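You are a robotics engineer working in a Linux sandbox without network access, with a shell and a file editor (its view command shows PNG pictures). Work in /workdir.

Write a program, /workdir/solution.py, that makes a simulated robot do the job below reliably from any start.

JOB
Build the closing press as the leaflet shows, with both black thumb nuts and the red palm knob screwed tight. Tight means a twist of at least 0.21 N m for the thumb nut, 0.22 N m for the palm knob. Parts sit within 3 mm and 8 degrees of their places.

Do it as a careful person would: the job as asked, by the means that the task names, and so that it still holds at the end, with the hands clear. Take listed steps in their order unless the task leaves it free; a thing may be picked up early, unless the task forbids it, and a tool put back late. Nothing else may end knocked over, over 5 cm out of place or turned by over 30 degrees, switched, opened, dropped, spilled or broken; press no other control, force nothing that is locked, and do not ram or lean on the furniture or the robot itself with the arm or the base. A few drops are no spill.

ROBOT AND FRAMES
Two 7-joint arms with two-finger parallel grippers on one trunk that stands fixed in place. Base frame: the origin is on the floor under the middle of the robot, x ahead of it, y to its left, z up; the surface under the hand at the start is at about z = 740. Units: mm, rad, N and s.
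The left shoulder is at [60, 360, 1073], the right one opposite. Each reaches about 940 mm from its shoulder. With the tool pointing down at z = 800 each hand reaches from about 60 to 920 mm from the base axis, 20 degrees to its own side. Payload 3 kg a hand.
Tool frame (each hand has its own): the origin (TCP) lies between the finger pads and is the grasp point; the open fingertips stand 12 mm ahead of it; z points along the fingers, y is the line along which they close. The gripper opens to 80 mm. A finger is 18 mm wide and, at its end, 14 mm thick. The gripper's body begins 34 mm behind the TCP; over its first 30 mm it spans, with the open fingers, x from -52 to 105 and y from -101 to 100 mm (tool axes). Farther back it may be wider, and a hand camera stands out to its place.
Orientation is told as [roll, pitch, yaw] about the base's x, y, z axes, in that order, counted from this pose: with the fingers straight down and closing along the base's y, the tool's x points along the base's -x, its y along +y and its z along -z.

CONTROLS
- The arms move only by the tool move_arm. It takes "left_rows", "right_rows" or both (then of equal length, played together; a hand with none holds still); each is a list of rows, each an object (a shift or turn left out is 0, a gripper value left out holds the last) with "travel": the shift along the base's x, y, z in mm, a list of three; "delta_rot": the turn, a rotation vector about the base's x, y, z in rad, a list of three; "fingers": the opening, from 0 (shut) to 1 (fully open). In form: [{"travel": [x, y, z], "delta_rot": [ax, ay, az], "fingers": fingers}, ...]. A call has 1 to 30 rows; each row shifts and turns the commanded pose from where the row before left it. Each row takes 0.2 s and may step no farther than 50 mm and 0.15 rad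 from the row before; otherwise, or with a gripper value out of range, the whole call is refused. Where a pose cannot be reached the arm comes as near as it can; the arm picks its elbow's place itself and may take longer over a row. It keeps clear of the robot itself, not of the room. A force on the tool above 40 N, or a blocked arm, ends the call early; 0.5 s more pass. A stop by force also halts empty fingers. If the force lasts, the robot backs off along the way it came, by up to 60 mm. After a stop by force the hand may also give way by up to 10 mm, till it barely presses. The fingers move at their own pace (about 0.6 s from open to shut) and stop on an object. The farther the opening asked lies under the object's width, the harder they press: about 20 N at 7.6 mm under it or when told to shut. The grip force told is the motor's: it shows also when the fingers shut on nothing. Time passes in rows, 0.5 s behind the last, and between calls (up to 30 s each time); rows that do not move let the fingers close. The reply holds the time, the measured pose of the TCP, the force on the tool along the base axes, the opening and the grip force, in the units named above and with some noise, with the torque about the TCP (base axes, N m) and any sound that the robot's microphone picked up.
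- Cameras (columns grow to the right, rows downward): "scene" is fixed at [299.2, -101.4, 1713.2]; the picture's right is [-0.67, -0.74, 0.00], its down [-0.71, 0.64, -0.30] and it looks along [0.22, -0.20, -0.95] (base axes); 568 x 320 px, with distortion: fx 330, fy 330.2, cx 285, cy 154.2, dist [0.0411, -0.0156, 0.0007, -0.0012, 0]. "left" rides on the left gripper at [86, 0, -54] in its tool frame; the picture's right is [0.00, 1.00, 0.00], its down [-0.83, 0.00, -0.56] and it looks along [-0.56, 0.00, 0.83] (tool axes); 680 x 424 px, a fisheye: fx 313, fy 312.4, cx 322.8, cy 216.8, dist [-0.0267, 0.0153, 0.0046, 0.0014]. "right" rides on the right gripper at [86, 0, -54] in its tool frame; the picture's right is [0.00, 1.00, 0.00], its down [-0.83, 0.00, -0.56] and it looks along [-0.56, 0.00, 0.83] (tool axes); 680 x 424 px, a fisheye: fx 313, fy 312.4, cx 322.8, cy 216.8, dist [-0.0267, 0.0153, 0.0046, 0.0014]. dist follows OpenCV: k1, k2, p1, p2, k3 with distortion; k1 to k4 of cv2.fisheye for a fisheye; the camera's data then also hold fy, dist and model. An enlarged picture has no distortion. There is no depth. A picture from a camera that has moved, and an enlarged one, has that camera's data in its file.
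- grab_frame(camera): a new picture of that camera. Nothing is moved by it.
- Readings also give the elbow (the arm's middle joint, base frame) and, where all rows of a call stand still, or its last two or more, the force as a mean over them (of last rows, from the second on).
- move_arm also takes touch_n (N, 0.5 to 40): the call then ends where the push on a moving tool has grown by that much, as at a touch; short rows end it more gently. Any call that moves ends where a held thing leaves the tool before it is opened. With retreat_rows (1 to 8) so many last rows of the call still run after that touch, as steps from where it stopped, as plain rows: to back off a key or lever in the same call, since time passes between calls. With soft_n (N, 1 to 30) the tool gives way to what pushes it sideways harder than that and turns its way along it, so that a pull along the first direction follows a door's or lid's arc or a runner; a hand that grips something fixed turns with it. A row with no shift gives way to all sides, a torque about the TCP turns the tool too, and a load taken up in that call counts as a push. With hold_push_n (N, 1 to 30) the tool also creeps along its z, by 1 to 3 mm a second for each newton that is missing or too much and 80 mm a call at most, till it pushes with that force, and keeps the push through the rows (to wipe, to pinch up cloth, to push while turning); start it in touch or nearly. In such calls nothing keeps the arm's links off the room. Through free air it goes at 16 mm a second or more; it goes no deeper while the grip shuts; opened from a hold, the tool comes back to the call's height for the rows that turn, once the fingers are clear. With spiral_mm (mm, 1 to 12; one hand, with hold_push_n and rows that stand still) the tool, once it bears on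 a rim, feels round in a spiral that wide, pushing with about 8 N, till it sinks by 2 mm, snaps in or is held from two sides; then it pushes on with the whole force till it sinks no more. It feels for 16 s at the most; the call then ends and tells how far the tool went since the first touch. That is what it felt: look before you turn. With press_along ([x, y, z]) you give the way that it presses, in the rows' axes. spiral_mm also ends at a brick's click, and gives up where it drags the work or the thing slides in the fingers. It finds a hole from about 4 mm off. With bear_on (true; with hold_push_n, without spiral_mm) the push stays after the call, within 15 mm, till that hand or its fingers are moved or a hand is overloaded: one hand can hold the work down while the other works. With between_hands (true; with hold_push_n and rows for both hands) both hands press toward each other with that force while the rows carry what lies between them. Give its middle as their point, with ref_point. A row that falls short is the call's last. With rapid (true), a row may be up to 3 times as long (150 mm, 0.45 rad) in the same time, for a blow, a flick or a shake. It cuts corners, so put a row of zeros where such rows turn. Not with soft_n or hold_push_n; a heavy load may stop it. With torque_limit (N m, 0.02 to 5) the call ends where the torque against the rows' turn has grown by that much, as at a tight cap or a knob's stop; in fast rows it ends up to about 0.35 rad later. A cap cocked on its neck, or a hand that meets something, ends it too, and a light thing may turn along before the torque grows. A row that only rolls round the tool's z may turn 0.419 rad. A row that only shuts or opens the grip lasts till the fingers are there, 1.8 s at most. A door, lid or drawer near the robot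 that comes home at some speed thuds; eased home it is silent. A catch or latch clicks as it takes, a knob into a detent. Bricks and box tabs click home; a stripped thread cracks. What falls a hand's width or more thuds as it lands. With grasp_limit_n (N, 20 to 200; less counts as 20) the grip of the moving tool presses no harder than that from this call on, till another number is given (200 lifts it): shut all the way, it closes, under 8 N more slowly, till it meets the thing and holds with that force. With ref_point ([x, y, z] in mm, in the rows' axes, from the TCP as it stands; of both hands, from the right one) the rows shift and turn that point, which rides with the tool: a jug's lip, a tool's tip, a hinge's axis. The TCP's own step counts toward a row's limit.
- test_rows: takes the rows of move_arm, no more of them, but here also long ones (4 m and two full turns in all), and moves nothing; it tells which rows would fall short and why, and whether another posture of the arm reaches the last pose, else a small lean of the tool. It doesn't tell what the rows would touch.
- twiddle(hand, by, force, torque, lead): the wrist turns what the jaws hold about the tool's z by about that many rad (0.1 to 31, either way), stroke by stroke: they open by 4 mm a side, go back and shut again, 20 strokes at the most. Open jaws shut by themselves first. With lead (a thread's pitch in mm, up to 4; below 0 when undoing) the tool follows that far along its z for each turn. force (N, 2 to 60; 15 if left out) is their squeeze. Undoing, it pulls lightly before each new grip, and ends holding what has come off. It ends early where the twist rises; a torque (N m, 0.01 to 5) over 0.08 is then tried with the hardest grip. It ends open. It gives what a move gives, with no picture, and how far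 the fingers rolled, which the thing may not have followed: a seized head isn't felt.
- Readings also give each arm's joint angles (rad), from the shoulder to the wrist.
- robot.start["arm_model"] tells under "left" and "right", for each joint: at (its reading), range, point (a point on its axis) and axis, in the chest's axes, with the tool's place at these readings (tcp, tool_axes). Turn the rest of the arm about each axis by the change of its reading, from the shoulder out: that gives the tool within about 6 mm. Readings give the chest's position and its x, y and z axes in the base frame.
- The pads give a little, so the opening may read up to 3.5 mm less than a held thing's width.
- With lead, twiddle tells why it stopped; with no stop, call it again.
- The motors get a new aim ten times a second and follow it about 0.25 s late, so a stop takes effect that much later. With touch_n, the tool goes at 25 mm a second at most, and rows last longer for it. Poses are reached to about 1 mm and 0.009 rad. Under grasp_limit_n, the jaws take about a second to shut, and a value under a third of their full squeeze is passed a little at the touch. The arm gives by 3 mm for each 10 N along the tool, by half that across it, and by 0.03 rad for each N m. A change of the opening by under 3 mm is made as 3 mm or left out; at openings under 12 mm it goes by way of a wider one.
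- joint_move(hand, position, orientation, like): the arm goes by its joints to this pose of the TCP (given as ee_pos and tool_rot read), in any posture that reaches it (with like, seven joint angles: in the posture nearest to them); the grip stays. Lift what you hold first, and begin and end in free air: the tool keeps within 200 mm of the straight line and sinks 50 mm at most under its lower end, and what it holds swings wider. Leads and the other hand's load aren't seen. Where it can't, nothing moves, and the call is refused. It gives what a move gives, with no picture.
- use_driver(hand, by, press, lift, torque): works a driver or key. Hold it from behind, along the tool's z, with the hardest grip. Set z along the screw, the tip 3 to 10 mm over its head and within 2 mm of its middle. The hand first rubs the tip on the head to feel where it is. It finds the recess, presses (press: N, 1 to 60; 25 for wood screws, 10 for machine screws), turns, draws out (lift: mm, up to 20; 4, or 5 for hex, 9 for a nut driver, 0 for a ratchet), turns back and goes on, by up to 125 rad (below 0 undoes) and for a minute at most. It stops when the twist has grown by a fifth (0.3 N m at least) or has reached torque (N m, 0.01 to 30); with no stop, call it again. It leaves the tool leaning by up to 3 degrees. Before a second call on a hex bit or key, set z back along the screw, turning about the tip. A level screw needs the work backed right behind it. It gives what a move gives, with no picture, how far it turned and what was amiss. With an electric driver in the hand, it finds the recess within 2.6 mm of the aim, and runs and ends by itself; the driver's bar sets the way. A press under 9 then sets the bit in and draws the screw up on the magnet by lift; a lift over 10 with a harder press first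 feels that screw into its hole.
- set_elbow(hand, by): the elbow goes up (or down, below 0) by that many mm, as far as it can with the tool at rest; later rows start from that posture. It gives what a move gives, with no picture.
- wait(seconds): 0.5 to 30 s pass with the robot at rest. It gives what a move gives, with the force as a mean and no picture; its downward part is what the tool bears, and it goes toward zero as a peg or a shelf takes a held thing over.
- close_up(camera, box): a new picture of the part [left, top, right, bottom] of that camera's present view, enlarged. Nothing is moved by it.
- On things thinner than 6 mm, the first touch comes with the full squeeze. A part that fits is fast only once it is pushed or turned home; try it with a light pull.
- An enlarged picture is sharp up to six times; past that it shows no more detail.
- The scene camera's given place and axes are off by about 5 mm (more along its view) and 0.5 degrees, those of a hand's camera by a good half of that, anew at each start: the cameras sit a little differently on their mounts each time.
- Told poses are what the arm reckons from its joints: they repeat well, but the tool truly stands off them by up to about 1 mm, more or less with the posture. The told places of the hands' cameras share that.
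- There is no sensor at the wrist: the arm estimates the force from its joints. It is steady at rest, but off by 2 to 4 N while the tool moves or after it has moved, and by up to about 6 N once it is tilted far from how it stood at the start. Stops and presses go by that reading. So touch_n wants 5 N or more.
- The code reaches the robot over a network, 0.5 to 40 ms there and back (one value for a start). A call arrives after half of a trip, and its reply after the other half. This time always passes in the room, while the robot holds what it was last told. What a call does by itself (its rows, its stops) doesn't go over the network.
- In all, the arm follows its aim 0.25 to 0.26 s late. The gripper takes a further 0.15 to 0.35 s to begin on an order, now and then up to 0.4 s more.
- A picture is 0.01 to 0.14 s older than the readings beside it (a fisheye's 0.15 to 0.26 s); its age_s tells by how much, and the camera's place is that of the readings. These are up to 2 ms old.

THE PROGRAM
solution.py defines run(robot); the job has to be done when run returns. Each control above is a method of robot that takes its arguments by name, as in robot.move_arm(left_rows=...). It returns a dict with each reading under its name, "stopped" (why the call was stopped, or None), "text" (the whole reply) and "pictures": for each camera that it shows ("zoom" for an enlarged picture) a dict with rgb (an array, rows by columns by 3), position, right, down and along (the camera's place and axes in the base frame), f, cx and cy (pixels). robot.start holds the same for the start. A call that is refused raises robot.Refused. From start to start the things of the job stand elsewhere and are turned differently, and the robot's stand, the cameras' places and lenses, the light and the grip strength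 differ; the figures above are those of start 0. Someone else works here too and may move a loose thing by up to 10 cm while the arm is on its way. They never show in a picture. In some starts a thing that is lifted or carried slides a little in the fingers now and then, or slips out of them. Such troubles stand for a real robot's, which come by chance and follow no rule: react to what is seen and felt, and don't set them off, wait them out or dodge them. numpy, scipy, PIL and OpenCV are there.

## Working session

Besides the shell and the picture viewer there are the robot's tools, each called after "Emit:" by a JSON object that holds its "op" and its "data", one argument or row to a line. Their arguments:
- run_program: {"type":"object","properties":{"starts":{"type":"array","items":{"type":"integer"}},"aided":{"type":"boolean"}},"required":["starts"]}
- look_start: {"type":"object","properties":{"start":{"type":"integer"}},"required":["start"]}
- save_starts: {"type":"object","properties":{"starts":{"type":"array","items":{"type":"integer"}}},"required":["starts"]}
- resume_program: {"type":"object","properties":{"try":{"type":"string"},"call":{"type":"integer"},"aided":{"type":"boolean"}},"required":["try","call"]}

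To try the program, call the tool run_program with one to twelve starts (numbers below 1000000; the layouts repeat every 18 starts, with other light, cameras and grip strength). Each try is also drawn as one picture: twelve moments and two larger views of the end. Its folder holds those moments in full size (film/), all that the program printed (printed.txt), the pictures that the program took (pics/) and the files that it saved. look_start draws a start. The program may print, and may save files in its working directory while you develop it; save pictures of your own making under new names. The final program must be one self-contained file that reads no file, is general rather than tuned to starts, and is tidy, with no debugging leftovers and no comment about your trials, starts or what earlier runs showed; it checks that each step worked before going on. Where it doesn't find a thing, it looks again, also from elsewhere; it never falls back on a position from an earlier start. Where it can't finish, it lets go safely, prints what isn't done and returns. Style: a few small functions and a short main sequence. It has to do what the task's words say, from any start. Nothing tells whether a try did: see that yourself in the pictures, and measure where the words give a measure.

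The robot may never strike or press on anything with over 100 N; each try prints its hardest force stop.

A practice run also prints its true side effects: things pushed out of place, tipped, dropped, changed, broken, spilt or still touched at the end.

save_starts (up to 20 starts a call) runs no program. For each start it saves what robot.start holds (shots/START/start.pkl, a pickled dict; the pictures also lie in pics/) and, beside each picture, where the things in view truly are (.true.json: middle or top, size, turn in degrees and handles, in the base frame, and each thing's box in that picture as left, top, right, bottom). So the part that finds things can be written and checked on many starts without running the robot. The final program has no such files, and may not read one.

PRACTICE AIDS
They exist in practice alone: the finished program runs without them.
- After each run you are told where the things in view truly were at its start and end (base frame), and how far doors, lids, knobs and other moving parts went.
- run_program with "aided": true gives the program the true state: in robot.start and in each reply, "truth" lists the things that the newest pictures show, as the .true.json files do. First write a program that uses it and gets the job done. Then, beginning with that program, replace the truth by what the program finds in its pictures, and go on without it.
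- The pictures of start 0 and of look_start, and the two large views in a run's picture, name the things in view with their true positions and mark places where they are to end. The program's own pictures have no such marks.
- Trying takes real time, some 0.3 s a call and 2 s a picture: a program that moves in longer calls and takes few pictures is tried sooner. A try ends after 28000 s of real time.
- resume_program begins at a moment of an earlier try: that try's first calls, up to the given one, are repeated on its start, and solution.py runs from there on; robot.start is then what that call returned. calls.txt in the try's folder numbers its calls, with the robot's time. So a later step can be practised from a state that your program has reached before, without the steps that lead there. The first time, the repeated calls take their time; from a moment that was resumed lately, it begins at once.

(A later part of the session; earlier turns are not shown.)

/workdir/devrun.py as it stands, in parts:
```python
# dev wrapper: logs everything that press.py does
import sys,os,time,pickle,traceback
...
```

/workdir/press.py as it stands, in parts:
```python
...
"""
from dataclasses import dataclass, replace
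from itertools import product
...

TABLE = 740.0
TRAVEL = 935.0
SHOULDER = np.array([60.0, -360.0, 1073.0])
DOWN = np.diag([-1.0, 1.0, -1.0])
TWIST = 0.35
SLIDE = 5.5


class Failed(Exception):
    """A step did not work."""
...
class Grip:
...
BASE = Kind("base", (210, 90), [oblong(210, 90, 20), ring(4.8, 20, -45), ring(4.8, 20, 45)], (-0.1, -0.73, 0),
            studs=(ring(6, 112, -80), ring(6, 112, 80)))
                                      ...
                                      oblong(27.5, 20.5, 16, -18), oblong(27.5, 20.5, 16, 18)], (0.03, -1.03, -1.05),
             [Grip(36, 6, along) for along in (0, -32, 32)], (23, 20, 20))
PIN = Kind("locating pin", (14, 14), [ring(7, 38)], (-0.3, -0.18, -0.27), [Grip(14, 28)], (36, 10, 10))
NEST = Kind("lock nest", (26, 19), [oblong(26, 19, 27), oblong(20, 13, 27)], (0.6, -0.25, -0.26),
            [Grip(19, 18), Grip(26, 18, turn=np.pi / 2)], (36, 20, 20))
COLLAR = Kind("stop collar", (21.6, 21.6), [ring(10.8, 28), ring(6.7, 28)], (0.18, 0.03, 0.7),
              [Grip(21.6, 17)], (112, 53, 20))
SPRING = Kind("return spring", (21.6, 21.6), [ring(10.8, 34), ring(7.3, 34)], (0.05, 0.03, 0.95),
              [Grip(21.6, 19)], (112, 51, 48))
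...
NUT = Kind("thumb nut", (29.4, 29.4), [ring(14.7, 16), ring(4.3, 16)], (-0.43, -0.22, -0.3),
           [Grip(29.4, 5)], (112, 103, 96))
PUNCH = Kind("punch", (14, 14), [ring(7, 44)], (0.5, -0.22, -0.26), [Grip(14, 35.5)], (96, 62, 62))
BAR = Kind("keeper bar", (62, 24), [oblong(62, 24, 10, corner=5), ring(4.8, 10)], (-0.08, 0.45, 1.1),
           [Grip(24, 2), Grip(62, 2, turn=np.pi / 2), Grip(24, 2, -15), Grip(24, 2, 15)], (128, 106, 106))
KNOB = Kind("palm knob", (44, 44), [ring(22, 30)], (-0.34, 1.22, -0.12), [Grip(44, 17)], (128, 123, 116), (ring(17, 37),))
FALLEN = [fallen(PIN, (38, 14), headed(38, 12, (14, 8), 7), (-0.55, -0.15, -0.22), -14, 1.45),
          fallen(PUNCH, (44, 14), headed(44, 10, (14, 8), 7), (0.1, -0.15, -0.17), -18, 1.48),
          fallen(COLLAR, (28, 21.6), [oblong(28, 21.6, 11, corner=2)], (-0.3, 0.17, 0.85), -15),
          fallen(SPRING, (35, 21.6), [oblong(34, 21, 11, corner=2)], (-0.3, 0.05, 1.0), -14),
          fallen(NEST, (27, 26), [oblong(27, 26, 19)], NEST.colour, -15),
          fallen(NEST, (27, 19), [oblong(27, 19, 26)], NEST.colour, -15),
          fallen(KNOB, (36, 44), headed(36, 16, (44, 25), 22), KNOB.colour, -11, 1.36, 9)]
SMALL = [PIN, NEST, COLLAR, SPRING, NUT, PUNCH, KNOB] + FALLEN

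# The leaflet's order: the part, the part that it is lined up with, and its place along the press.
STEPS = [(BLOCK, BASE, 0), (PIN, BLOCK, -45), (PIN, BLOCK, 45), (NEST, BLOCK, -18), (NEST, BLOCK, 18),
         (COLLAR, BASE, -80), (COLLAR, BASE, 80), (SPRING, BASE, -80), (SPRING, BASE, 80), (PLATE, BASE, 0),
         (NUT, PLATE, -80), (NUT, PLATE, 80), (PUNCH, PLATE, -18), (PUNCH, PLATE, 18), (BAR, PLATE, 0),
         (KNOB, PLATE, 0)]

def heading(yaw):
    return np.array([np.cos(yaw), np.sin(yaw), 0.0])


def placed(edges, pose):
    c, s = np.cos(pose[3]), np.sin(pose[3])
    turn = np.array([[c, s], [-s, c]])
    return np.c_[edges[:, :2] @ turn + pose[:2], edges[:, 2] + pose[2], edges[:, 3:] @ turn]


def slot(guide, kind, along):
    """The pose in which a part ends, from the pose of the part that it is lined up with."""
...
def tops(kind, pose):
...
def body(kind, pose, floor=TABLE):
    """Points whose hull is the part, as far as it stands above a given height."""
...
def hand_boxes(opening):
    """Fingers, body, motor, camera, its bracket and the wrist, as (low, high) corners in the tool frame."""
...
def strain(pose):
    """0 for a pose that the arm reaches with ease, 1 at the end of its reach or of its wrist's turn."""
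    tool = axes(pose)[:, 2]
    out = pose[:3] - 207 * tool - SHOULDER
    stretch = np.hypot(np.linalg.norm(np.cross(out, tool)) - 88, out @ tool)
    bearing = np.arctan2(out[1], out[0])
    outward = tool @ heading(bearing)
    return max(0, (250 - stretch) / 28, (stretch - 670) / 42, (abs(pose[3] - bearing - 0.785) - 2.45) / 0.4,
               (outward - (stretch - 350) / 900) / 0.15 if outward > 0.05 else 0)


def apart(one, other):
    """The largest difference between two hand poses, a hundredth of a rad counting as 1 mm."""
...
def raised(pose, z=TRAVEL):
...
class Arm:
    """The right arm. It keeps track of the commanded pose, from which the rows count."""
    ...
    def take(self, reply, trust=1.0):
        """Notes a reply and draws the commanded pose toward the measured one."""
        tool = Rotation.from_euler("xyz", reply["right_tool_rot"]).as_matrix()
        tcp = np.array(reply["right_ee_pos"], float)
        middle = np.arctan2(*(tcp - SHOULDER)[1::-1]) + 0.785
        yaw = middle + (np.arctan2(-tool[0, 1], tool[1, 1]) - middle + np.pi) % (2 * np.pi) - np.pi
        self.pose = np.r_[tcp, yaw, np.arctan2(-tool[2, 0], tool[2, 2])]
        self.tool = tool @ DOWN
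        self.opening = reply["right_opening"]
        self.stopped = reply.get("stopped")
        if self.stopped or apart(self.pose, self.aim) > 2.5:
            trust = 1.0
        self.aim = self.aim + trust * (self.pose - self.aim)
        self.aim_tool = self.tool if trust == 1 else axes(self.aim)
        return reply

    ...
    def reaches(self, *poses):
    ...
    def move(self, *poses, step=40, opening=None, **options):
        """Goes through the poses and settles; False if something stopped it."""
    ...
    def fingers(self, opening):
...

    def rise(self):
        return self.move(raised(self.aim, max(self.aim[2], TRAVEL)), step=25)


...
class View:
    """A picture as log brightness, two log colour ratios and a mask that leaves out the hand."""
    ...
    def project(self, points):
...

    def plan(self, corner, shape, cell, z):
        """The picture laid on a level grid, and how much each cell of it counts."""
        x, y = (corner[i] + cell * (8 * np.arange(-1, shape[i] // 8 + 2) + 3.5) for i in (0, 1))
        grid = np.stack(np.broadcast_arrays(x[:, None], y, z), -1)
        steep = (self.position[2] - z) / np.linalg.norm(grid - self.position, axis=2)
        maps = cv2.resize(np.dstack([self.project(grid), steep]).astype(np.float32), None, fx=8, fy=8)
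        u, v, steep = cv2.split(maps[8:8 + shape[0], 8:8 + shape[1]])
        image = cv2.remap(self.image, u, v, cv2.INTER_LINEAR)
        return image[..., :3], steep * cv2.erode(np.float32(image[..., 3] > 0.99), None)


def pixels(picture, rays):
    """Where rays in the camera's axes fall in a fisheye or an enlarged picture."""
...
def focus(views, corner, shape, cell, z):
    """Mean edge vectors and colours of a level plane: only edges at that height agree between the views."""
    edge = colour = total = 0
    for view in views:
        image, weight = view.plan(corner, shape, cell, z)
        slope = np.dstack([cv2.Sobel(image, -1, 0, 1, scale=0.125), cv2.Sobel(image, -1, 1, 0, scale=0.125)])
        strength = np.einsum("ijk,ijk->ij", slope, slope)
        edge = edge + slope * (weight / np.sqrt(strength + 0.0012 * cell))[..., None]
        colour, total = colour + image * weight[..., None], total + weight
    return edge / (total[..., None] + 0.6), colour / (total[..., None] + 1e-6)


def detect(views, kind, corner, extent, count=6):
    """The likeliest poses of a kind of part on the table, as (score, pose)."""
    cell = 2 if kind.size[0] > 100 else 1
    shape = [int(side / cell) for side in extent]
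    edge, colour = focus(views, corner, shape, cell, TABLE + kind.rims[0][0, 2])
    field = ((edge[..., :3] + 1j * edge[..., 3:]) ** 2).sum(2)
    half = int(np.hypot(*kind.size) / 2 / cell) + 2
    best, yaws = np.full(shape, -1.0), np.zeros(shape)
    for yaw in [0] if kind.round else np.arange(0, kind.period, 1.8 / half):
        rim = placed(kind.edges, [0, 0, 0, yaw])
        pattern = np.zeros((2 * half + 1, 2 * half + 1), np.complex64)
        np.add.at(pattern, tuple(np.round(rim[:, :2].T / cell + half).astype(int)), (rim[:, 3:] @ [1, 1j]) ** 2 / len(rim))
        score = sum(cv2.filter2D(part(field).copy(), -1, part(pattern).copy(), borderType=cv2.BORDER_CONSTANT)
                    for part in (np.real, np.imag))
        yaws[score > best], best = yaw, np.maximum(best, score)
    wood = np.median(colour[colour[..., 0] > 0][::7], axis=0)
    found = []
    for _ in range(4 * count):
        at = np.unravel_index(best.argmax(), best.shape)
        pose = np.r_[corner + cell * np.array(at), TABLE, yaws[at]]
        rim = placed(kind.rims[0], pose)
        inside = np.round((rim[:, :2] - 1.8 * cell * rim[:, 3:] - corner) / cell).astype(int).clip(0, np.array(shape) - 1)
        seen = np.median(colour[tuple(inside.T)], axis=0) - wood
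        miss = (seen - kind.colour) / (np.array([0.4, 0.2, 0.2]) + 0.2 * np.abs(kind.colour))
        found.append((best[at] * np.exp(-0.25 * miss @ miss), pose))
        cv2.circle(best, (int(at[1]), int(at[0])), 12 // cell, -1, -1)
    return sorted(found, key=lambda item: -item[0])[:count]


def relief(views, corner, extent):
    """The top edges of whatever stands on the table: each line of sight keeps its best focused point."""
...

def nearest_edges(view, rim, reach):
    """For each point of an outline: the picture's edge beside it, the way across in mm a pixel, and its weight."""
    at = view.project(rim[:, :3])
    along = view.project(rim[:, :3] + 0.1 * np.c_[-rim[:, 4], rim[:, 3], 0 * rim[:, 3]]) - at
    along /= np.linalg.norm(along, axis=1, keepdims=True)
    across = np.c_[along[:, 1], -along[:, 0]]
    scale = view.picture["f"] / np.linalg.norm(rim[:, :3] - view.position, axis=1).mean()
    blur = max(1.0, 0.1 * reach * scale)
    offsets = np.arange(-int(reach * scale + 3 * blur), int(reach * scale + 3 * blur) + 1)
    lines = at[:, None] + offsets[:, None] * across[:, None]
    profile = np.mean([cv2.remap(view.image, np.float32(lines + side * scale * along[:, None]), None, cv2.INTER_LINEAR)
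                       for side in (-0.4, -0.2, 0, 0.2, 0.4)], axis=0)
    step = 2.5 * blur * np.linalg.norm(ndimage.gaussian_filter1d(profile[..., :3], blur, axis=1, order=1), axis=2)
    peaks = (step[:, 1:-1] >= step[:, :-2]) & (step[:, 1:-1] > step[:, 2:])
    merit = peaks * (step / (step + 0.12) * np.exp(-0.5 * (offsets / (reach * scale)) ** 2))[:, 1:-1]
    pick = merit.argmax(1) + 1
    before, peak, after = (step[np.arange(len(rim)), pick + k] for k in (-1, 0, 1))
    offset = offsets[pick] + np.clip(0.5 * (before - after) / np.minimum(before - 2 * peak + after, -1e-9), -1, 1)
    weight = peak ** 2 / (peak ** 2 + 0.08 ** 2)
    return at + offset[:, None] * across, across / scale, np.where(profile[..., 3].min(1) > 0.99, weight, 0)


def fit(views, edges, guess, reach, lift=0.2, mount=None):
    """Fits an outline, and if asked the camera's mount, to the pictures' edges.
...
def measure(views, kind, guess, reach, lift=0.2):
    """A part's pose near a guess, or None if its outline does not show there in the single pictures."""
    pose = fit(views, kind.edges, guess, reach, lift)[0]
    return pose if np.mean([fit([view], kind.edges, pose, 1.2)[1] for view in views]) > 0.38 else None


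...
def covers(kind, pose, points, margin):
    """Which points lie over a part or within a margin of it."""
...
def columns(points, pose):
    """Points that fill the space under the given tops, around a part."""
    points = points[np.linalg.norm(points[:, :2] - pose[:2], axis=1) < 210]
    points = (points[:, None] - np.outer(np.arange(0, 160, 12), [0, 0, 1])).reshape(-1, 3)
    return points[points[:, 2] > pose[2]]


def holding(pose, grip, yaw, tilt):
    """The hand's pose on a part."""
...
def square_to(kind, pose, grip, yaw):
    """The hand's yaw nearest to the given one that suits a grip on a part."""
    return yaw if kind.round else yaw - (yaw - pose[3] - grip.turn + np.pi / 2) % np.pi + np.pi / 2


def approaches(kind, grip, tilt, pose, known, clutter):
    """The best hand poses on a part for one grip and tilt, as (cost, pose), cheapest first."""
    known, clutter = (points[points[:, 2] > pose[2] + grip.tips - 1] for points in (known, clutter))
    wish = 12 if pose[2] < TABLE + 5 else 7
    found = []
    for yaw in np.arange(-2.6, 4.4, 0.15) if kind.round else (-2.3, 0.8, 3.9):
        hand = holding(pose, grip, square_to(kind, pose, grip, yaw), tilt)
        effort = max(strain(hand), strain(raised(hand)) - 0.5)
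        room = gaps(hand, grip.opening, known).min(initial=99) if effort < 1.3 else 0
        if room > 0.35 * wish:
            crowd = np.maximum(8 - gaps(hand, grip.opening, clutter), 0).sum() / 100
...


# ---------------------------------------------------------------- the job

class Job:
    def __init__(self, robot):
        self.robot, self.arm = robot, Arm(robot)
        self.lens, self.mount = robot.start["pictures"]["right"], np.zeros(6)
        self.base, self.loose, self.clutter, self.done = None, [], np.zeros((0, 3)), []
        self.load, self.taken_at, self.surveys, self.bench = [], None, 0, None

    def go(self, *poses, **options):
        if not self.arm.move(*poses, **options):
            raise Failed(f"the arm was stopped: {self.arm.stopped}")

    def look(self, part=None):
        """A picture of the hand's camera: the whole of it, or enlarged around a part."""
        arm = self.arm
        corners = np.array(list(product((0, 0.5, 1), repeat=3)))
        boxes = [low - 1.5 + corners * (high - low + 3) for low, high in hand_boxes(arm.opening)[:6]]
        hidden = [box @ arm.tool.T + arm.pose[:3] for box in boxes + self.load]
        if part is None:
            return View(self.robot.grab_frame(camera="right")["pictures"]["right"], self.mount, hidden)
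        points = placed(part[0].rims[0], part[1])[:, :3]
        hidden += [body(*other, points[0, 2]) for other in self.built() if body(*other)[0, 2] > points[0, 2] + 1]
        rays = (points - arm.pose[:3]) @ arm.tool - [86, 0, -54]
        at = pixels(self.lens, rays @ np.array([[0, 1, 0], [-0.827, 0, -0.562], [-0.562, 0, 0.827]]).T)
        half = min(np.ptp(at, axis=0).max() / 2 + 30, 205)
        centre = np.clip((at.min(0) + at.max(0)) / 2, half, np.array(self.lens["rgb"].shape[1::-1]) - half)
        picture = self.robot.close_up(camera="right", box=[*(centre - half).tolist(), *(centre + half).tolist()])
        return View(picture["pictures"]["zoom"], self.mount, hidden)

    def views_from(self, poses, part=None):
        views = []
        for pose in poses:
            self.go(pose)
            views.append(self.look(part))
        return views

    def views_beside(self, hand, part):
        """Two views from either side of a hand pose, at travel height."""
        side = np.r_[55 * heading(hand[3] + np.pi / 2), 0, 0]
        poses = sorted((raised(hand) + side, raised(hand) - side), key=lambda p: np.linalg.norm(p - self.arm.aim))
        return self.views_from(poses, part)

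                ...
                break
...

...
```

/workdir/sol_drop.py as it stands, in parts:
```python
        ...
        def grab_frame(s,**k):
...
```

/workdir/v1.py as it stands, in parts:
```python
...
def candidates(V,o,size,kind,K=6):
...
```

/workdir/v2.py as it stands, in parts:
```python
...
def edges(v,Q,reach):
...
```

```bash
cd /workdir; python - <<'EOF'
s=open('press.py').read()
def rep(a,b):
    global s
    assert s.count(a)==1,(s.count(a),a)
    s=s.replace(a,b)
rep('''TABLE = 740.0
TRAVEL = 935.0
SHOULDER = np.array([60.0, -360.0, 1073.0])
DOWN = np.diag([-1.0, 1.0, -1.0])
TWIST = 0.35
SLIDE = 5.5
''','''TABLE = 740.0
TRAVEL = 935.0      # height of the hand between places
SHOULDER = np.array([60.0, -360.0, 1073.0])
DOWN = np.diag([-1.0, 1.0, -1.0])
TWIST = 0.5         # N m with which the nuts and the knob are tightened
SLIDE = 13.0        # how far a part may have slid down in the fingers
SLANT = -0.55       # tilt at which a fallen part is taken, to be tilted upright
TRIES = 8
''')
rep("[Grip(36, 6, along) for along","[Grip(36, 5, along) for along")
rep("[Grip(14, 28)], (36, 10, 10))","[Grip(14, 20)], (36, 18, 10))")
rep("[Grip(19, 18), Grip(26, 18, turn=np.pi / 2)], (36, 20, 20))","[Grip(19, 13), Grip(26, 13, turn=np.pi / 2)], (36, 26, 20))")
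rep("[Grip(21.6, 17)], (112, 53, 20))","[Grip(21.6, 12)], (112, 58, 20))")
rep("[Grip(29.4, 5)], (112, 103, 96))","[Grip(29.4, 3)], (112, 103, 96))")
rep("[Grip(14, 35.5)], (96, 62, 62))","[Grip(14, 27)], (96, 71, 62))")
rep("[Grip(44, 17)]","[Grip(44, 14)]")
rep("SMALL = [PIN, NEST, COLLAR, SPRING, NUT, PUNCH, KNOB] + FALLEN\n","")
rep('''def heading(yaw):''','''def postures(kind):
    return [kind] + [other for other in FALLEN if other.upright is kind]


def heading(yaw):''')
rep('''def placed(edges, pose):''','''def bearing(pose):
    """The direction from the shoulder to a place."""
    return np.arctan2(pose[1] - SHOULDER[1], pose[0] - SHOULDER[0])


def nearest(angle, to, period):
    return to + (angle - to + period / 2) % period - period / 2


def placed(edges, pose):''')
rep('''    out = pose[:3] - 207 * tool - SHOULDER
    stretch = np.hypot(np.linalg.norm(np.cross(out, tool)) - 88, out @ tool)
    bearing = np.arctan2(out[1], out[0])
    outward = tool @ heading(bearing)
    return max(0, (250 - stretch) / 28, (stretch - 670) / 42, (abs(pose[3] - bearing - 0.785) - 2.45) / 0.4,''',
'''    wrist = pose[:3] - 207 * tool
    stretch = np.hypot(np.linalg.norm(np.cross(wrist - SHOULDER, tool)) - 88, (wrist - SHOULDER) @ tool)
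    outward = tool @ heading(bearing(wrist))
    return max(0, (250 - stretch) / 28, (stretch - 670) / 42, (abs(pose[3] - bearing(wrist) - 0.785) - 2.45) / 0.4,''')
rep('''        middle = np.arctan2(*(tcp - SHOULDER)[1::-1]) + 0.785
        yaw = middle + (np.arctan2(-tool[0, 1], tool[1, 1]) - middle + np.pi) % (2 * np.pi) - np.pi
''','''        yaw = nearest(np.arctan2(-tool[0, 1], tool[1, 1]), bearing(tcp) + 0.785, 2 * np.pi)
''')
rep('''        self.stopped = reply.get("stopped")
''','''        self.stopped = reply.get("stopped") or ""
''')
rep('''    def rise(self):
''','''    def feel_in(self):
        """Presses the held part down, feeling round for its hole; True if it sank or is held from the sides."""
        self.take(self.robot.move_arm(right_rows=[{}] * 3, hold_push_n=8, spiral_mm=4, press_along=[0, 0, -1]))
        return "sank" in self.stopped

    def rise(self):
''')
rep('''    def plan(self, corner, shape, cell, z):
        """The picture laid''','''    def sample(self, points):
        return cv2.remap(self.image, np.float32(self.project(points))[None], None, cv2.INTER_LINEAR)[0]

    def plan(self, corner, shape, cell, z):
        """The picture laid''')
rep("return edge / (total[..., None] + 0.6), colour","return edge / (total[..., None] + 0.04 * len(views)), colour")
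rep('''def detect(views, kind, corner, extent, count=6):
    """The likeliest poses of a kind of part on the table, as (score, pose)."""''','''def detect(views, kind, corner, extent):
    """The likely poses of a kind of part on the table, as (score, kind, pose), the best first."""''')
rep('''    found = []
    for _ in range(4 * count):
        at =''','''    found = []
    while len(found) < 100 and best.max() > 0.12:
        at =''')
rep('''        found.append((best[at] * np.exp(-0.25 * miss @ miss), pose))
        cv2.circle(best, (int(at[1]), int(at[0])), 12 // cell, -1, -1)
    return sorted(found, key=lambda item: -item[0])[:count]
''','''        found.append((best[at] * np.exp(-0.25 * miss @ miss) * (0.8 if kind.lean else 1), kind, pose))
        cv2.circle(best, (int(at[1]), int(at[0])), 12 // cell, -1, -1)
    return sorted(found, key=lambda item: -item[0])
''')
rep('''def nearest_edges(view, rim, reach):''','''def candidates(views, kinds, points, corner, extent):
    """Finds of all postures of the given kinds, the best first; those amid other things count for less."""
    found = []
    for posture in (posture for kind in dict.fromkeys(kinds) for posture in postures(kind)):
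        for score, kind, pose in detect(views, posture, corner, extent):
            around = (covers(kind, pose, points, 18) & ~covers(kind, pose, points, 7)).sum() if score > 0.1 else 0
            found.append((score / (1 + (around / 4 / (sum(kind.size) + 50)) ** 4), kind, pose))
    return sorted((item for item in found if item[0] > 0.1), key=lambda item: -item[0])


def nearest_edges(view, rim, reach):''')
rep("if np.mean([fit([view], kind.edges, pose, 1.2)[1] for view in views]) > 0.38 else None","if min(fit([view], kind.edges, pose, 1.2)[1] for view in views) > 0.18 else None")
rep("None if its outline does not show there in the single pictures","None if its outline does not show there in each picture")
rep("pose[:2], axis=1) < 210]","pose[:2], axis=1) < 280]")
rep("    return yaw if kind.round else yaw - (yaw - pose[3] - grip.turn + np.pi / 2) % np.pi + np.pi / 2\n","    return yaw if kind.round else nearest(pose[3] + grip.turn, yaw, kind.period)\n")
rep("points[points[:, 2] > pose[2] + grip.tips - 1] for points","points[points[:, 2] > pose[2] + (grip.tips - 1 if tilt < 0.7 else 0)] for points")
rep('''# ---------------------------------------------------------------- the job
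''','''def ways(kind, result):
    """The grips and tilts, at the start and at the end, with which a part is moved or else stood up."""
    if result is kind:
        return [((grip, tilt),) * 2 for grip, tilt in product(kind.grips, (0, 0.15, -0.15, 0.3, -0.3, 0.45, 0.6))]
    grip = kind.grips[0]
    return [((grip, SLANT), (Grip(grip.width, kind.size[0] / 2 - grip.along - 10.5, 5), SLANT + kind.lean))]


# ---------------------------------------------------------------- the job
''')
i=s.index('class Job:')
s=s[:i]+'''class Job:
    def __init__(self, robot):
        self.robot, self.arm = robot, Arm(robot)
        self.lens, self.mount = robot.start["pictures"]["right"], np.zeros(6)
        self.base, self.bench, self.clutter = None, None, np.zeros((0, 3))
        self.loose, self.missing, self.done = [], [], []
        self.load, self.taken_at, self.surveys, self.attempt = [], None, 0, 0

    def go(self, *poses, **options):
        if not self.arm.move(*poses, **options):
            raise Failed(f"the arm was stopped: {self.arm.stopped}")

    def built(self):
        return [(kind, slot(self.base, kind, along)) for kind, _, along in self.done]

    def parts(self):
        return [(BASE, self.base)] + self.built() + self.loose

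    # ------------------------------------------------------------ looking

    def look(self, part=None):
        """A picture of the hand's camera: the whole of it, or enlarged around a part."""
        arm = self.arm
        corners = np.array(list(product((0, 0.5, 1), repeat=3)))
        boxes = [low - 1.5 + corners * (high - low + 3) for low, high in hand_boxes(arm.opening)[:6]]
        hidden = [box @ arm.tool.T + arm.pose[:3] for box in boxes + self.load]
        if part is None:
            return View(self.robot.grab_frame(camera="right")["pictures"]["right"], self.mount, hidden)
        points = placed(part[0].edges, part[1])[:, :3]
        hidden += [body(*other, points[0, 2]) for other in self.built() if body(*other)[0, 2] > points[0, 2] + 1]
        rays = (points - arm.pose[:3]) @ arm.tool - [86, 0, -54]
        at = pixels(self.lens, rays @ np.array([[0, 1, 0], [-0.827, 0, -0.562], [-0.562, 0, 0.827]]).T)
        half = min(np.ptp(at, axis=0).max() / 2 + 30, 205)
        centre = np.clip((at.min(0) + at.max(0)) / 2, half, np.array(self.lens["rgb"].shape[1::-1]) - half)
        picture = self.robot.close_up(camera="right", box=[*(centre - half).tolist(), *(centre + half).tolist()])
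        return View(picture["pictures"]["zoom"], self.mount, hidden)

    def views_from(self, poses, part=None):
        views = []
        for pose in poses:
            self.go(pose)
            views.append(self.look(part))
        return views

    def views_beside(self, hand, part):
        """Two views from either side of a hand pose, at travel height and with the fingers out of the way."""
        middle = raised(hand) + np.r_[100 * max(np.sin(hand[4]), 0) * heading(hand[3]), 0, 0]
        side = np.r_[55 * heading(hand[3] + np.pi / 2), 0, 0]
        return self.views_from(sorted((middle + side, middle - side), key=lambda p: apart(p, self.arm.aim)), part)

    def find_base(self):
        """Finds the base from high up, then looks at it from all sides to learn how the camera sits."""
        for x in (400, 520, 330):
            views = self.views_from([np.array([x + dx, y, 1080, 0, 0.2]) for dx, y in ((0, -520), (70, -350), (0, -180))])
            for score, _, pose in detect(views, BASE, np.array([200, -700]), (720, 720))[:1]:
                if score > 0.2 and self.calibrate(pose):
                    return
        raise Failed("the base was not found")

    def calibrate(self, pose):
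        stands = [(0, 0, -110), (0, 0, 110), (-1.5, 50, 0), (0, 30, 0), (1.5, 50, 0), (3.0, 50, 0)]
        views = self.views_from([np.r_[pose[:2] - (back * heading(yaw) + side * heading(yaw + np.pi / 2))[:2], 910, yaw, 0]
                                 for yaw, back, side in stands], (BASE, pose))
        values, quality = fit(views, BASE.edges, pose, 8, mount=self.mount)
        if quality > 0.3:
            self.base, self.mount = values[:4], values[4:]
        return quality > 0.3

    def sweep(self):
        """Pictures of the table around the press, from another direction each time."""
        self.arm.rise()
        yaw = (1.45, 1.15, 1.8)[self.surveys % 3]
        self.surveys += 1
        poses = []
        for i, y in enumerate(self.base[1] + np.linspace(-330, 420, 16)):
            near, far = (SHOULDER[0] + np.sqrt(max(r ** 2 - (y - SHOULDER[1]) ** 2, 200 ** 2)) for r in (320, 730))
            near, far = max(near, self.base[0] - 200), min(far, self.base[0] + 130)
            poses.append(np.array([near + (far - near) * (0.5 + 0.5 * np.sin(1.8 * i)), y, 985, yaw, 0.3]))
        return self.views_from(poses)

    def survey(self):
        """Notes where the press stands, the loose parts that are still needed, and whatever else is on the table."""
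        views = self.sweep()
        for score, _, pose in detect(views, BASE, self.base[:2] - 230, (460, 460))[:1]:
            if score > 0.2:
                self.base = fit(views, BASE.edges, np.r_[pose[:3], nearest(pose[3], self.base[3], np.pi)], 4)[0]
        area = self.base[:2] - [300, 390], (600, 820)
        points = relief(views, *area)
        self.loose, self.missing = [], [kind for kind, _, _ in STEPS[len(self.done):]]
        for score, kind, pose in candidates(views, self.missing, points, *area):
            if kind.upright in self.missing and not any(covers(*other, pose[None], 4)[0] for other in self.parts()):
                sure = score > 0.38 and not kind.lean
                if part := (kind, fit(views, kind.edges, pose, 2.5)[0]) if sure else self.identify(kind, pose):
                    self.loose.append(part)
                    self.missing.remove(kind.upright)
        self.bench = self.bench or Delaunay(np.vstack([tops(*part)[:, :2] for part in self.parts()]))
        for other in self.parts():
            points = points[~covers(*other, points, 8)]
        points = points[np.argsort(-points[:, 2])]
        self.clutter = points[np.unique(points[:, :2] // 5, axis=0, return_index=True)[1]]

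    def identify(self, kind, guess):
        """Looks straight down on a doubtful find; gives the part as it stands or lies there, or None."""
        stands = [np.r_[guess[:2] + 66 * heading(yaw)[:2], 985, yaw, 0.3] for yaw in bearing(guess) + [1.45, 0, 2.5]]
        views, half = self.views_from([min(stands, key=strain)], (kind, guess)), kind.size[0] / 2 + 30
        found = [item for posture in postures(kind.upright) for item in detect(views, posture, guess[:2] - half, [2 * half] * 2)]
        for score, kind, pose in sorted(found, key=lambda item: -item[0]):
            grey = max(np.abs(kind.colour[1:])) < 0.5
            if score > (0.32 if grey else 0.2) and np.linalg.norm(pose[:2] - guess[:2]) < 18:
                pose = fit(views, kind.edges, pose, 2)[0]
                if kind.lean and kind.upright is NEST:
                    turns = np.arange(0, 6, np.pi / 2 if kind.size[1] > 20 else np.pi)
                    pose = max((pose + [0, 0, 0, turn] for turn in turns), key=lambda at: self.hollow(kind, at))
                return kind, pose
        return None

    def hollow(self, kind, pose):
        """How much darker the middle of a fallen nest's -x side is than its border, as at the open end."""
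        stand = np.r_[pose[:2] - 175 * heading(pose[3])[:2], 1010, nearest(pose[3], bearing(pose) + 0.785, 2 * np.pi), 0]
        if strain(stand) > 1:
            return 0.06
        across = (kind.size[1] / 2 - 1.5) * np.array([-1, -0.3, 0.3, 1])
        face = np.array([[-kind.size[0] / 2, y, kind.edges[0, 2] / 2 + 2, 0, 0] for y in across])
        light = self.views_from([stand], (kind, pose))[0].sample(placed(face, pose)[:, :3])[:, 0]
        return light[[0, 3]].min() - light[1:3].mean()

    def measure_place(self, kind, guide, along, hand):
        """Measures the part that gives a place from over that place, and with it where the press stands."""
        guess = slot(self.base, guide, 0)
        pose = measure(self.views_beside(hand, (guide, guess)), guide, guess, 4)
        if pose is None:
            raise Failed(f"the {guide.name} is no longer where it was")
        self.base = slot(pose, BASE, 0)
        return slot(pose, kind, along)

    def seated(self, kind, along, hand):
        """Whether the pictures show a part at its place in the press."""
        goal = slot(self.base, kind, along)
        pose = measure(self.views_beside(hand, (kind, goal)), kind, goal, 2.5, lift=5)
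        return pose is not None and np.abs((pose - goal) * [1, 1, 1.2, 0 if kind.round else 25]).max() < 3

    # ------------------------------------------------------------ planning

    def space(self, pose, but):
        """A pose with the parts and the clutter that stand around it."""
        others = np.vstack([tops(*part) for part in self.parts() if part is not but])
        return pose, columns(others, pose), columns(self.clutter, pose)

    def plan(self, parts, result, goal):
        """Chooses one of the parts, a grip, and hand poses to take it and to set it down that keep clear of all else.

        After a failed attempt some chance is added, so that the same choice is not made again and again."""
        choices, chance = [], np.random.default_rng(self.attempt)
        for part in parts:
            kind, here, there = part[0], self.space(part[1], part), self.space(goal, part)
            for (grip, tilt), last in ways(kind, result):
                starts = approaches(kind, grip, tilt, *here)
                for start, end in product(starts, approaches(result, *last, *there) if starts else ()):
                    cost = start[0] + end[0] + 4 * abs(tilt) + 1.5 * (grip is not kind.grips[0])
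                    choices.append((cost + chance.uniform(0, max(self.attempt - 1, 0)), cost, part, grip, start[1], end[1]))
        for _, cost, part, grip, start, end in sorted(choices, key=lambda choice: choice[0])[:40]:
            if cost < 15 and self.arm.reaches(raised(start, start[2] + 60), start, raised(end), end):
                return part, grip, start, end
        return None

    def free_spots(self, part, result):
        """Poses on the table with room for a part and for the hand around it, the best first."""
        grid = np.array(list(product(np.arange(200, 900, 15), np.arange(-800, 100, 15))), float)
        grid = grid[(self.bench.find_simplex(grid) >= 0) & ~np.any([covers(*other, grid, 0) for other in self.parts()], axis=0)]
        turns = [0] if result.round else np.arange(0, result.period - 0.1, np.pi / 2)
        spots = np.array([[*at, TABLE, self.base[3] + turn] for at in grid for turn in turns])
        points = np.vstack([tops(*other) for other in self.parts() if other is not part] + [self.clutter])
        room = cKDTree(points[:, :2]).query([tops(result, spot)[::3, :2] for spot in spots])[0].min(1)
        headroom = cKDTree(points[points[:, 2] > TABLE + 50, :2]).query(spots[:, :2])[0]
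        awkward = np.maximum(abs(np.linalg.norm(spots[:, :2] - SHOULDER[:2], axis=1) - 520), 180)
        best, chosen = np.argsort(0.5 * awkward - np.minimum(room, 50) - 0.3 * np.minimum(headroom, 110)), []
        for spot in spots[best[room[best] > 18]]:
            if len(chosen) < 24 and all(np.linalg.norm((spot - other) * [1, 1, 0, 30]) > 35 for other in chosen):
                chosen.append(spot)
                if not result.lean or approaches(result, result.grips[0], SLANT, *self.space(spot, part)):
                    yield spot

    # ------------------------------------------------------------ handling

    def take(self, part, grip, hand):
        """Measures a loose part from close by and lifts it; gives the grip as it came out."""
        (kind, pose), arm = part, self.arm
        hover = max(tops(kind, pose)[:, 2].max(), hand[2]) + 30
        self.go(raised(hand), opening=grip.opening)
        if not kind.lean:
            pose = measure([self.look(part)] + self.views_from([raised(hand, hover)], part), kind, pose, 3)
        if pose is None:
            raise Failed(f"the {kind.name} is no longer where it was")
        hand = holding(pose, grip, square_to(kind, pose, grip, hand[3]), hand[4])
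        self.go(raised(hand, hover - 10))
        arm.move(hand, step=4, touch_n=10)
        if apart(arm.pose, hand) > 3.5:
            raise Failed(f"the fingers did not get round the {kind.name}")
        arm.fingers(0)
        self.loose = [other for other in self.loose if other is not part]
        self.load, self.taken_at = [(body(kind, pose) - arm.pose[:3]) @ arm.tool], hand
        error = arm.pose[:3] - hand[:3]
        self.check_grip(kind, grip)
        arm.rise()
        self.check_grip(kind, grip)
        return replace(grip, along=grip.along + error @ heading(hand[3]), tips=grip.tips + error[2])

    def holds(self, grip):
        return -4.5 < self.arm.opening - grip.width < 2.5

    def check_grip(self, kind, grip):
        if not self.holds(grip):
            raise Failed(f"the {kind.name} is not in the fingers")

    def release(self, opening):
        self.arm.fingers(opening)
        self.load = []

    def set_down(self, hand):
        """Stands what the hand holds on the table."""
        arm = self.arm
        arm.rise()
        self.go(raised(hand), raised(hand, hand[2] + SLIDE + 7), step=25)
        arm.move(raised(hand, hand[2] - 4), step=2, touch_n=6)
        if arm.pose[2] > hand[2] + SLIDE:
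            arm.move(raised(hand, hand[2] - 4), step=2, touch_n=8)
        self.release(arm.opening + 11)
        arm.move(raised(arm.aim, arm.aim[2] + 30), step=8)
        arm.rise()

    def put_back(self):
        """Frees the hand after a trouble."""
        if self.load and self.arm.opening > 4:
            self.set_down(self.taken_at)
        self.load = []

    def shift(self, part, result):
        """Puts a loose part on a free spot, in the given posture; False if there is no way to."""
        for spot in self.free_spots(part, result):
            if plan := self.plan([part], result, spot):
                self.take(*plan[:3])
                self.set_down(plan[3])
                if not (moved := self.identify(result, spot)):
                    raise Failed(f"the {result.name} is not where it was put")
                self.loose.append(moved)
                return True
        return False

    def prepare(self, kind):
        """Stands up a fallen part, or moves one that cannot be taken as it is, or else its neighbour, to a free spot."""
        wanted = [part for part in self.loose if part[0].upright is kind]
        if not wanted:
            raise Failed(f"no {kind.name} was found")
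        around = sorted(self.loose, key=lambda part: np.linalg.norm((part[1] - wanted[0][1])[:2]))[:3]
        if not (any(self.shift(part, kind) for part in wanted if part[0].lean)
                or any(self.shift(part, part[0]) for part in around)):
            raise Failed(f"the {kind.name} cannot be reached")

    def lower(self, kind, hand):
        """Lowers the held part to a hand pose. Where it stops short it is on a rim, or is in and has slid in the fingers."""
        arm = self.arm
        self.go(raised(hand), raised(hand, hand[2] + kind.entry - kind.let_go + SLIDE + 4))
        for _ in range(4):
            arm.move(raised(hand, hand[2] - 1.5), step=2.5, touch_n=7)
            touch = arm.pose[2]
            if touch < hand[2] + 1.2:
                return
            if arm.feel_in() and touch - 1.5 < arm.pose[2] < hand[2] + SLIDE:
                return
            if arm.pose[2] > touch - 1.5:
                break
            hand = np.r_[arm.pose[:2], hand[2:]]
        raise Failed(f"the {kind.name} did not go in")

    def bring(self, kind, guide, along):
        """Takes a part to its place and lets it go there; gives the grip and the hand's pose."""
        above = np.array([0, 0, kind.let_go - kind.seat, 0])
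        for _ in range(5):
            if plan := self.plan([part for part in self.loose if part[0] is kind], kind, slot(self.base, kind, along) + above):
                break
            self.prepare(kind)
        else:
            raise Failed(f"the {kind.name} cannot be brought to its place")
        grip, hand = self.take(*plan[:3]), plan[3]
        goal = self.measure_place(kind, guide, along, hand) + above
        hand = holding(goal, grip, square_to(kind, goal, grip, hand[3]), hand[4])
        self.check_grip(kind, grip)
        self.lower(kind, hand)
        self.check_grip(kind, grip)
        self.release(grip.opening)
        return grip, hand

    def jog(self, grip, hand):
        """Takes hold again of a part that is not home and feels it in."""
        self.go(raised(hand), raised(hand, hand[2] + 40), opening=grip.opening)
        self.go(hand, step=4, touch_n=10)
        self.arm.fingers(0)
        if self.holds(grip):
            self.arm.feel_in()
        self.release(grip.opening)

    def screw(self, kind, along):
        """Turns a nut or the knob that rests on its stud until the twist twice in a row says that it is tight."""
        goal = slot(self.base, kind, along) + [0, 0, kind.let_go - kind.seat + 2, 0]
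        self.go(holding(goal, kind.grips[0], bearing(goal) + 1.8, 0))
        stops = 0
        for _ in range(8):
            self.arm.take(self.robot.twiddle(hand="right", by=31, force=20, torque=TWIST, lead=1.25))
            stops = stops + 1 if "torque asked for" in self.arm.stopped else 0
            if stops == 2:
                return
        raise Failed(f"the {kind.name} did not get tight")

    def build_in(self, kind, guide, along):
        """One step of the leaflet. After a trouble the table is looked over afresh, and the step is taken up again."""
        left = None
        for self.attempt in range(TRIES):
            try:
                if self.attempt or not self.surveys:
                    self.put_back()
                    self.survey()
                if left and kind in self.missing:
                    self.jog(*left)
                else:
                    left = None
                    left = self.bring(kind, guide, along)
                if kind in (NUT, KNOB):
                    self.screw(kind, along)
                self.arm.rise()
                if not self.seated(kind, along, left[1] + [0, 0, 0, 0.3 * (self.attempt % 3), 0]):
                    raise Failed(f"the {kind.name} is not at its place")
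                return self.done.append((kind, guide, along))
            except (Failed, self.robot.Refused) as trouble:
                print(f"Looking again: {trouble}.")
        raise Failed(f"the {kind.name} could not be built in")


def park_left(robot):
    way = np.array([450, 300, 1120]) - robot.start["left_ee_pos"]
    robot.move_arm(left_rows=[{"travel": (way / 14).tolist()}] * 14)


def run(robot):
    job = Job(robot)
    try:
        park_left(robot)
        job.find_base()
        for step in STEPS:
            job.build_in(*step)
        print("The press is built, with both thumb nuts and the palm knob tight.")
    except (Failed, robot.Refused) as trouble:
        print(f"Stopped: {trouble}. Not done: {', '.join(step[0].name for step in STEPS[len(job.done):])}.")
        with suppress(Failed, robot.Refused):
            job.put_back()
            job.arm.rise()
'''
s=s.replace("from dataclasses import","from contextlib import suppress\nfrom dataclasses import")
open('press.py','w').write(s)
EOF
cat simplan.py
```

```text
# offline check of the planner on all layouts (true part poses, clutter from surveys where there is one)
from ev import *
import time
class A:
    def reaches(s,*p): return True
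CL={}
for d in sorted(glob.glob('runs/*/survey.pkl')): CL[int(d.split('start')[1].split('/')[0])%18]=pickle.load(open(d,'rb'))
for s in map(int,sys.argv[1:]):
    j=P.Job.__new__(P.Job); j.arm=A(); j.done=[]; T=truth(s)
    ps=lambda t:np.array([*t['centre'][:2],740,np.radians(t['yaw'])])
    j.base=ps([t for t in T if t['name']=='press base'][0]); j.loose=[(KINDS[t['name']],ps(t)) for t in T if t['name'] in KINDS]
    j.clutter=CL[s][3] if s in CL else np.zeros((0,3))
    if s in CL: j.loose+=[(P.KNOB,p) for n,p in CL[s][2] if n=='palm knob']
    j.bench=P.Delaunay(np.vstack([P.tops(*p)[:,:2] for p in j.loose]))
    out=[]; t0=time.time()
    def take(part,grip,hand): j.loose=[o for o in j.loose if o is not part]; out.append('MOVE %s t%.2f'%(part[0].name,hand[4])); return grip
    j.take=take; j.set_down=lambda h,o:out.append('to %s'%h[:2])
    for k,g,al in P.STEPS[:16 if s in CL else 15]:
        goal=P.slot(j.base,k,al)+[0,0,k.let_go-k.seat,0]
        try:
            for _ in range(3):
                plan=j.plan([p for p in j.loose if p[0] is k],goal)
                if plan: break
                j.make_room(k)
            part,grip,a,b=plan; oth=j.obstacles(part)
            r=[]
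            for h,q in((a,part[1]),(b,goal)):
                c=P.columns(oth,q); r.append(P.gaps(h,grip.opening,c[c[:,2]>q[2]+grip.tips-1]).min(initial=99))
            st=max(P.strain(a),P.strain(b))
            if abs(a[4])>0.2 or r[0]<7 or r[1]<3.5 or st>0.6 or (grip is not k.grips[0] and k is not P.BLOCK): out.append('%s g%d t%.2f room %.0f/%.0f str %.1f/%.1f'%(k.name.split()[-1],k.grips.index(grip),a[4],*r,P.strain(a),P.strain(b)))
            j.loose=[o for o in j.loose if o is not part]
        except (P.Failed,TypeError) as e: out.append('FAIL '+k.name)
        j.done.append((k,g,al))
    print(s,'%.0fs'%(time.time()-t0),'; '.join(out),flush=True)
```

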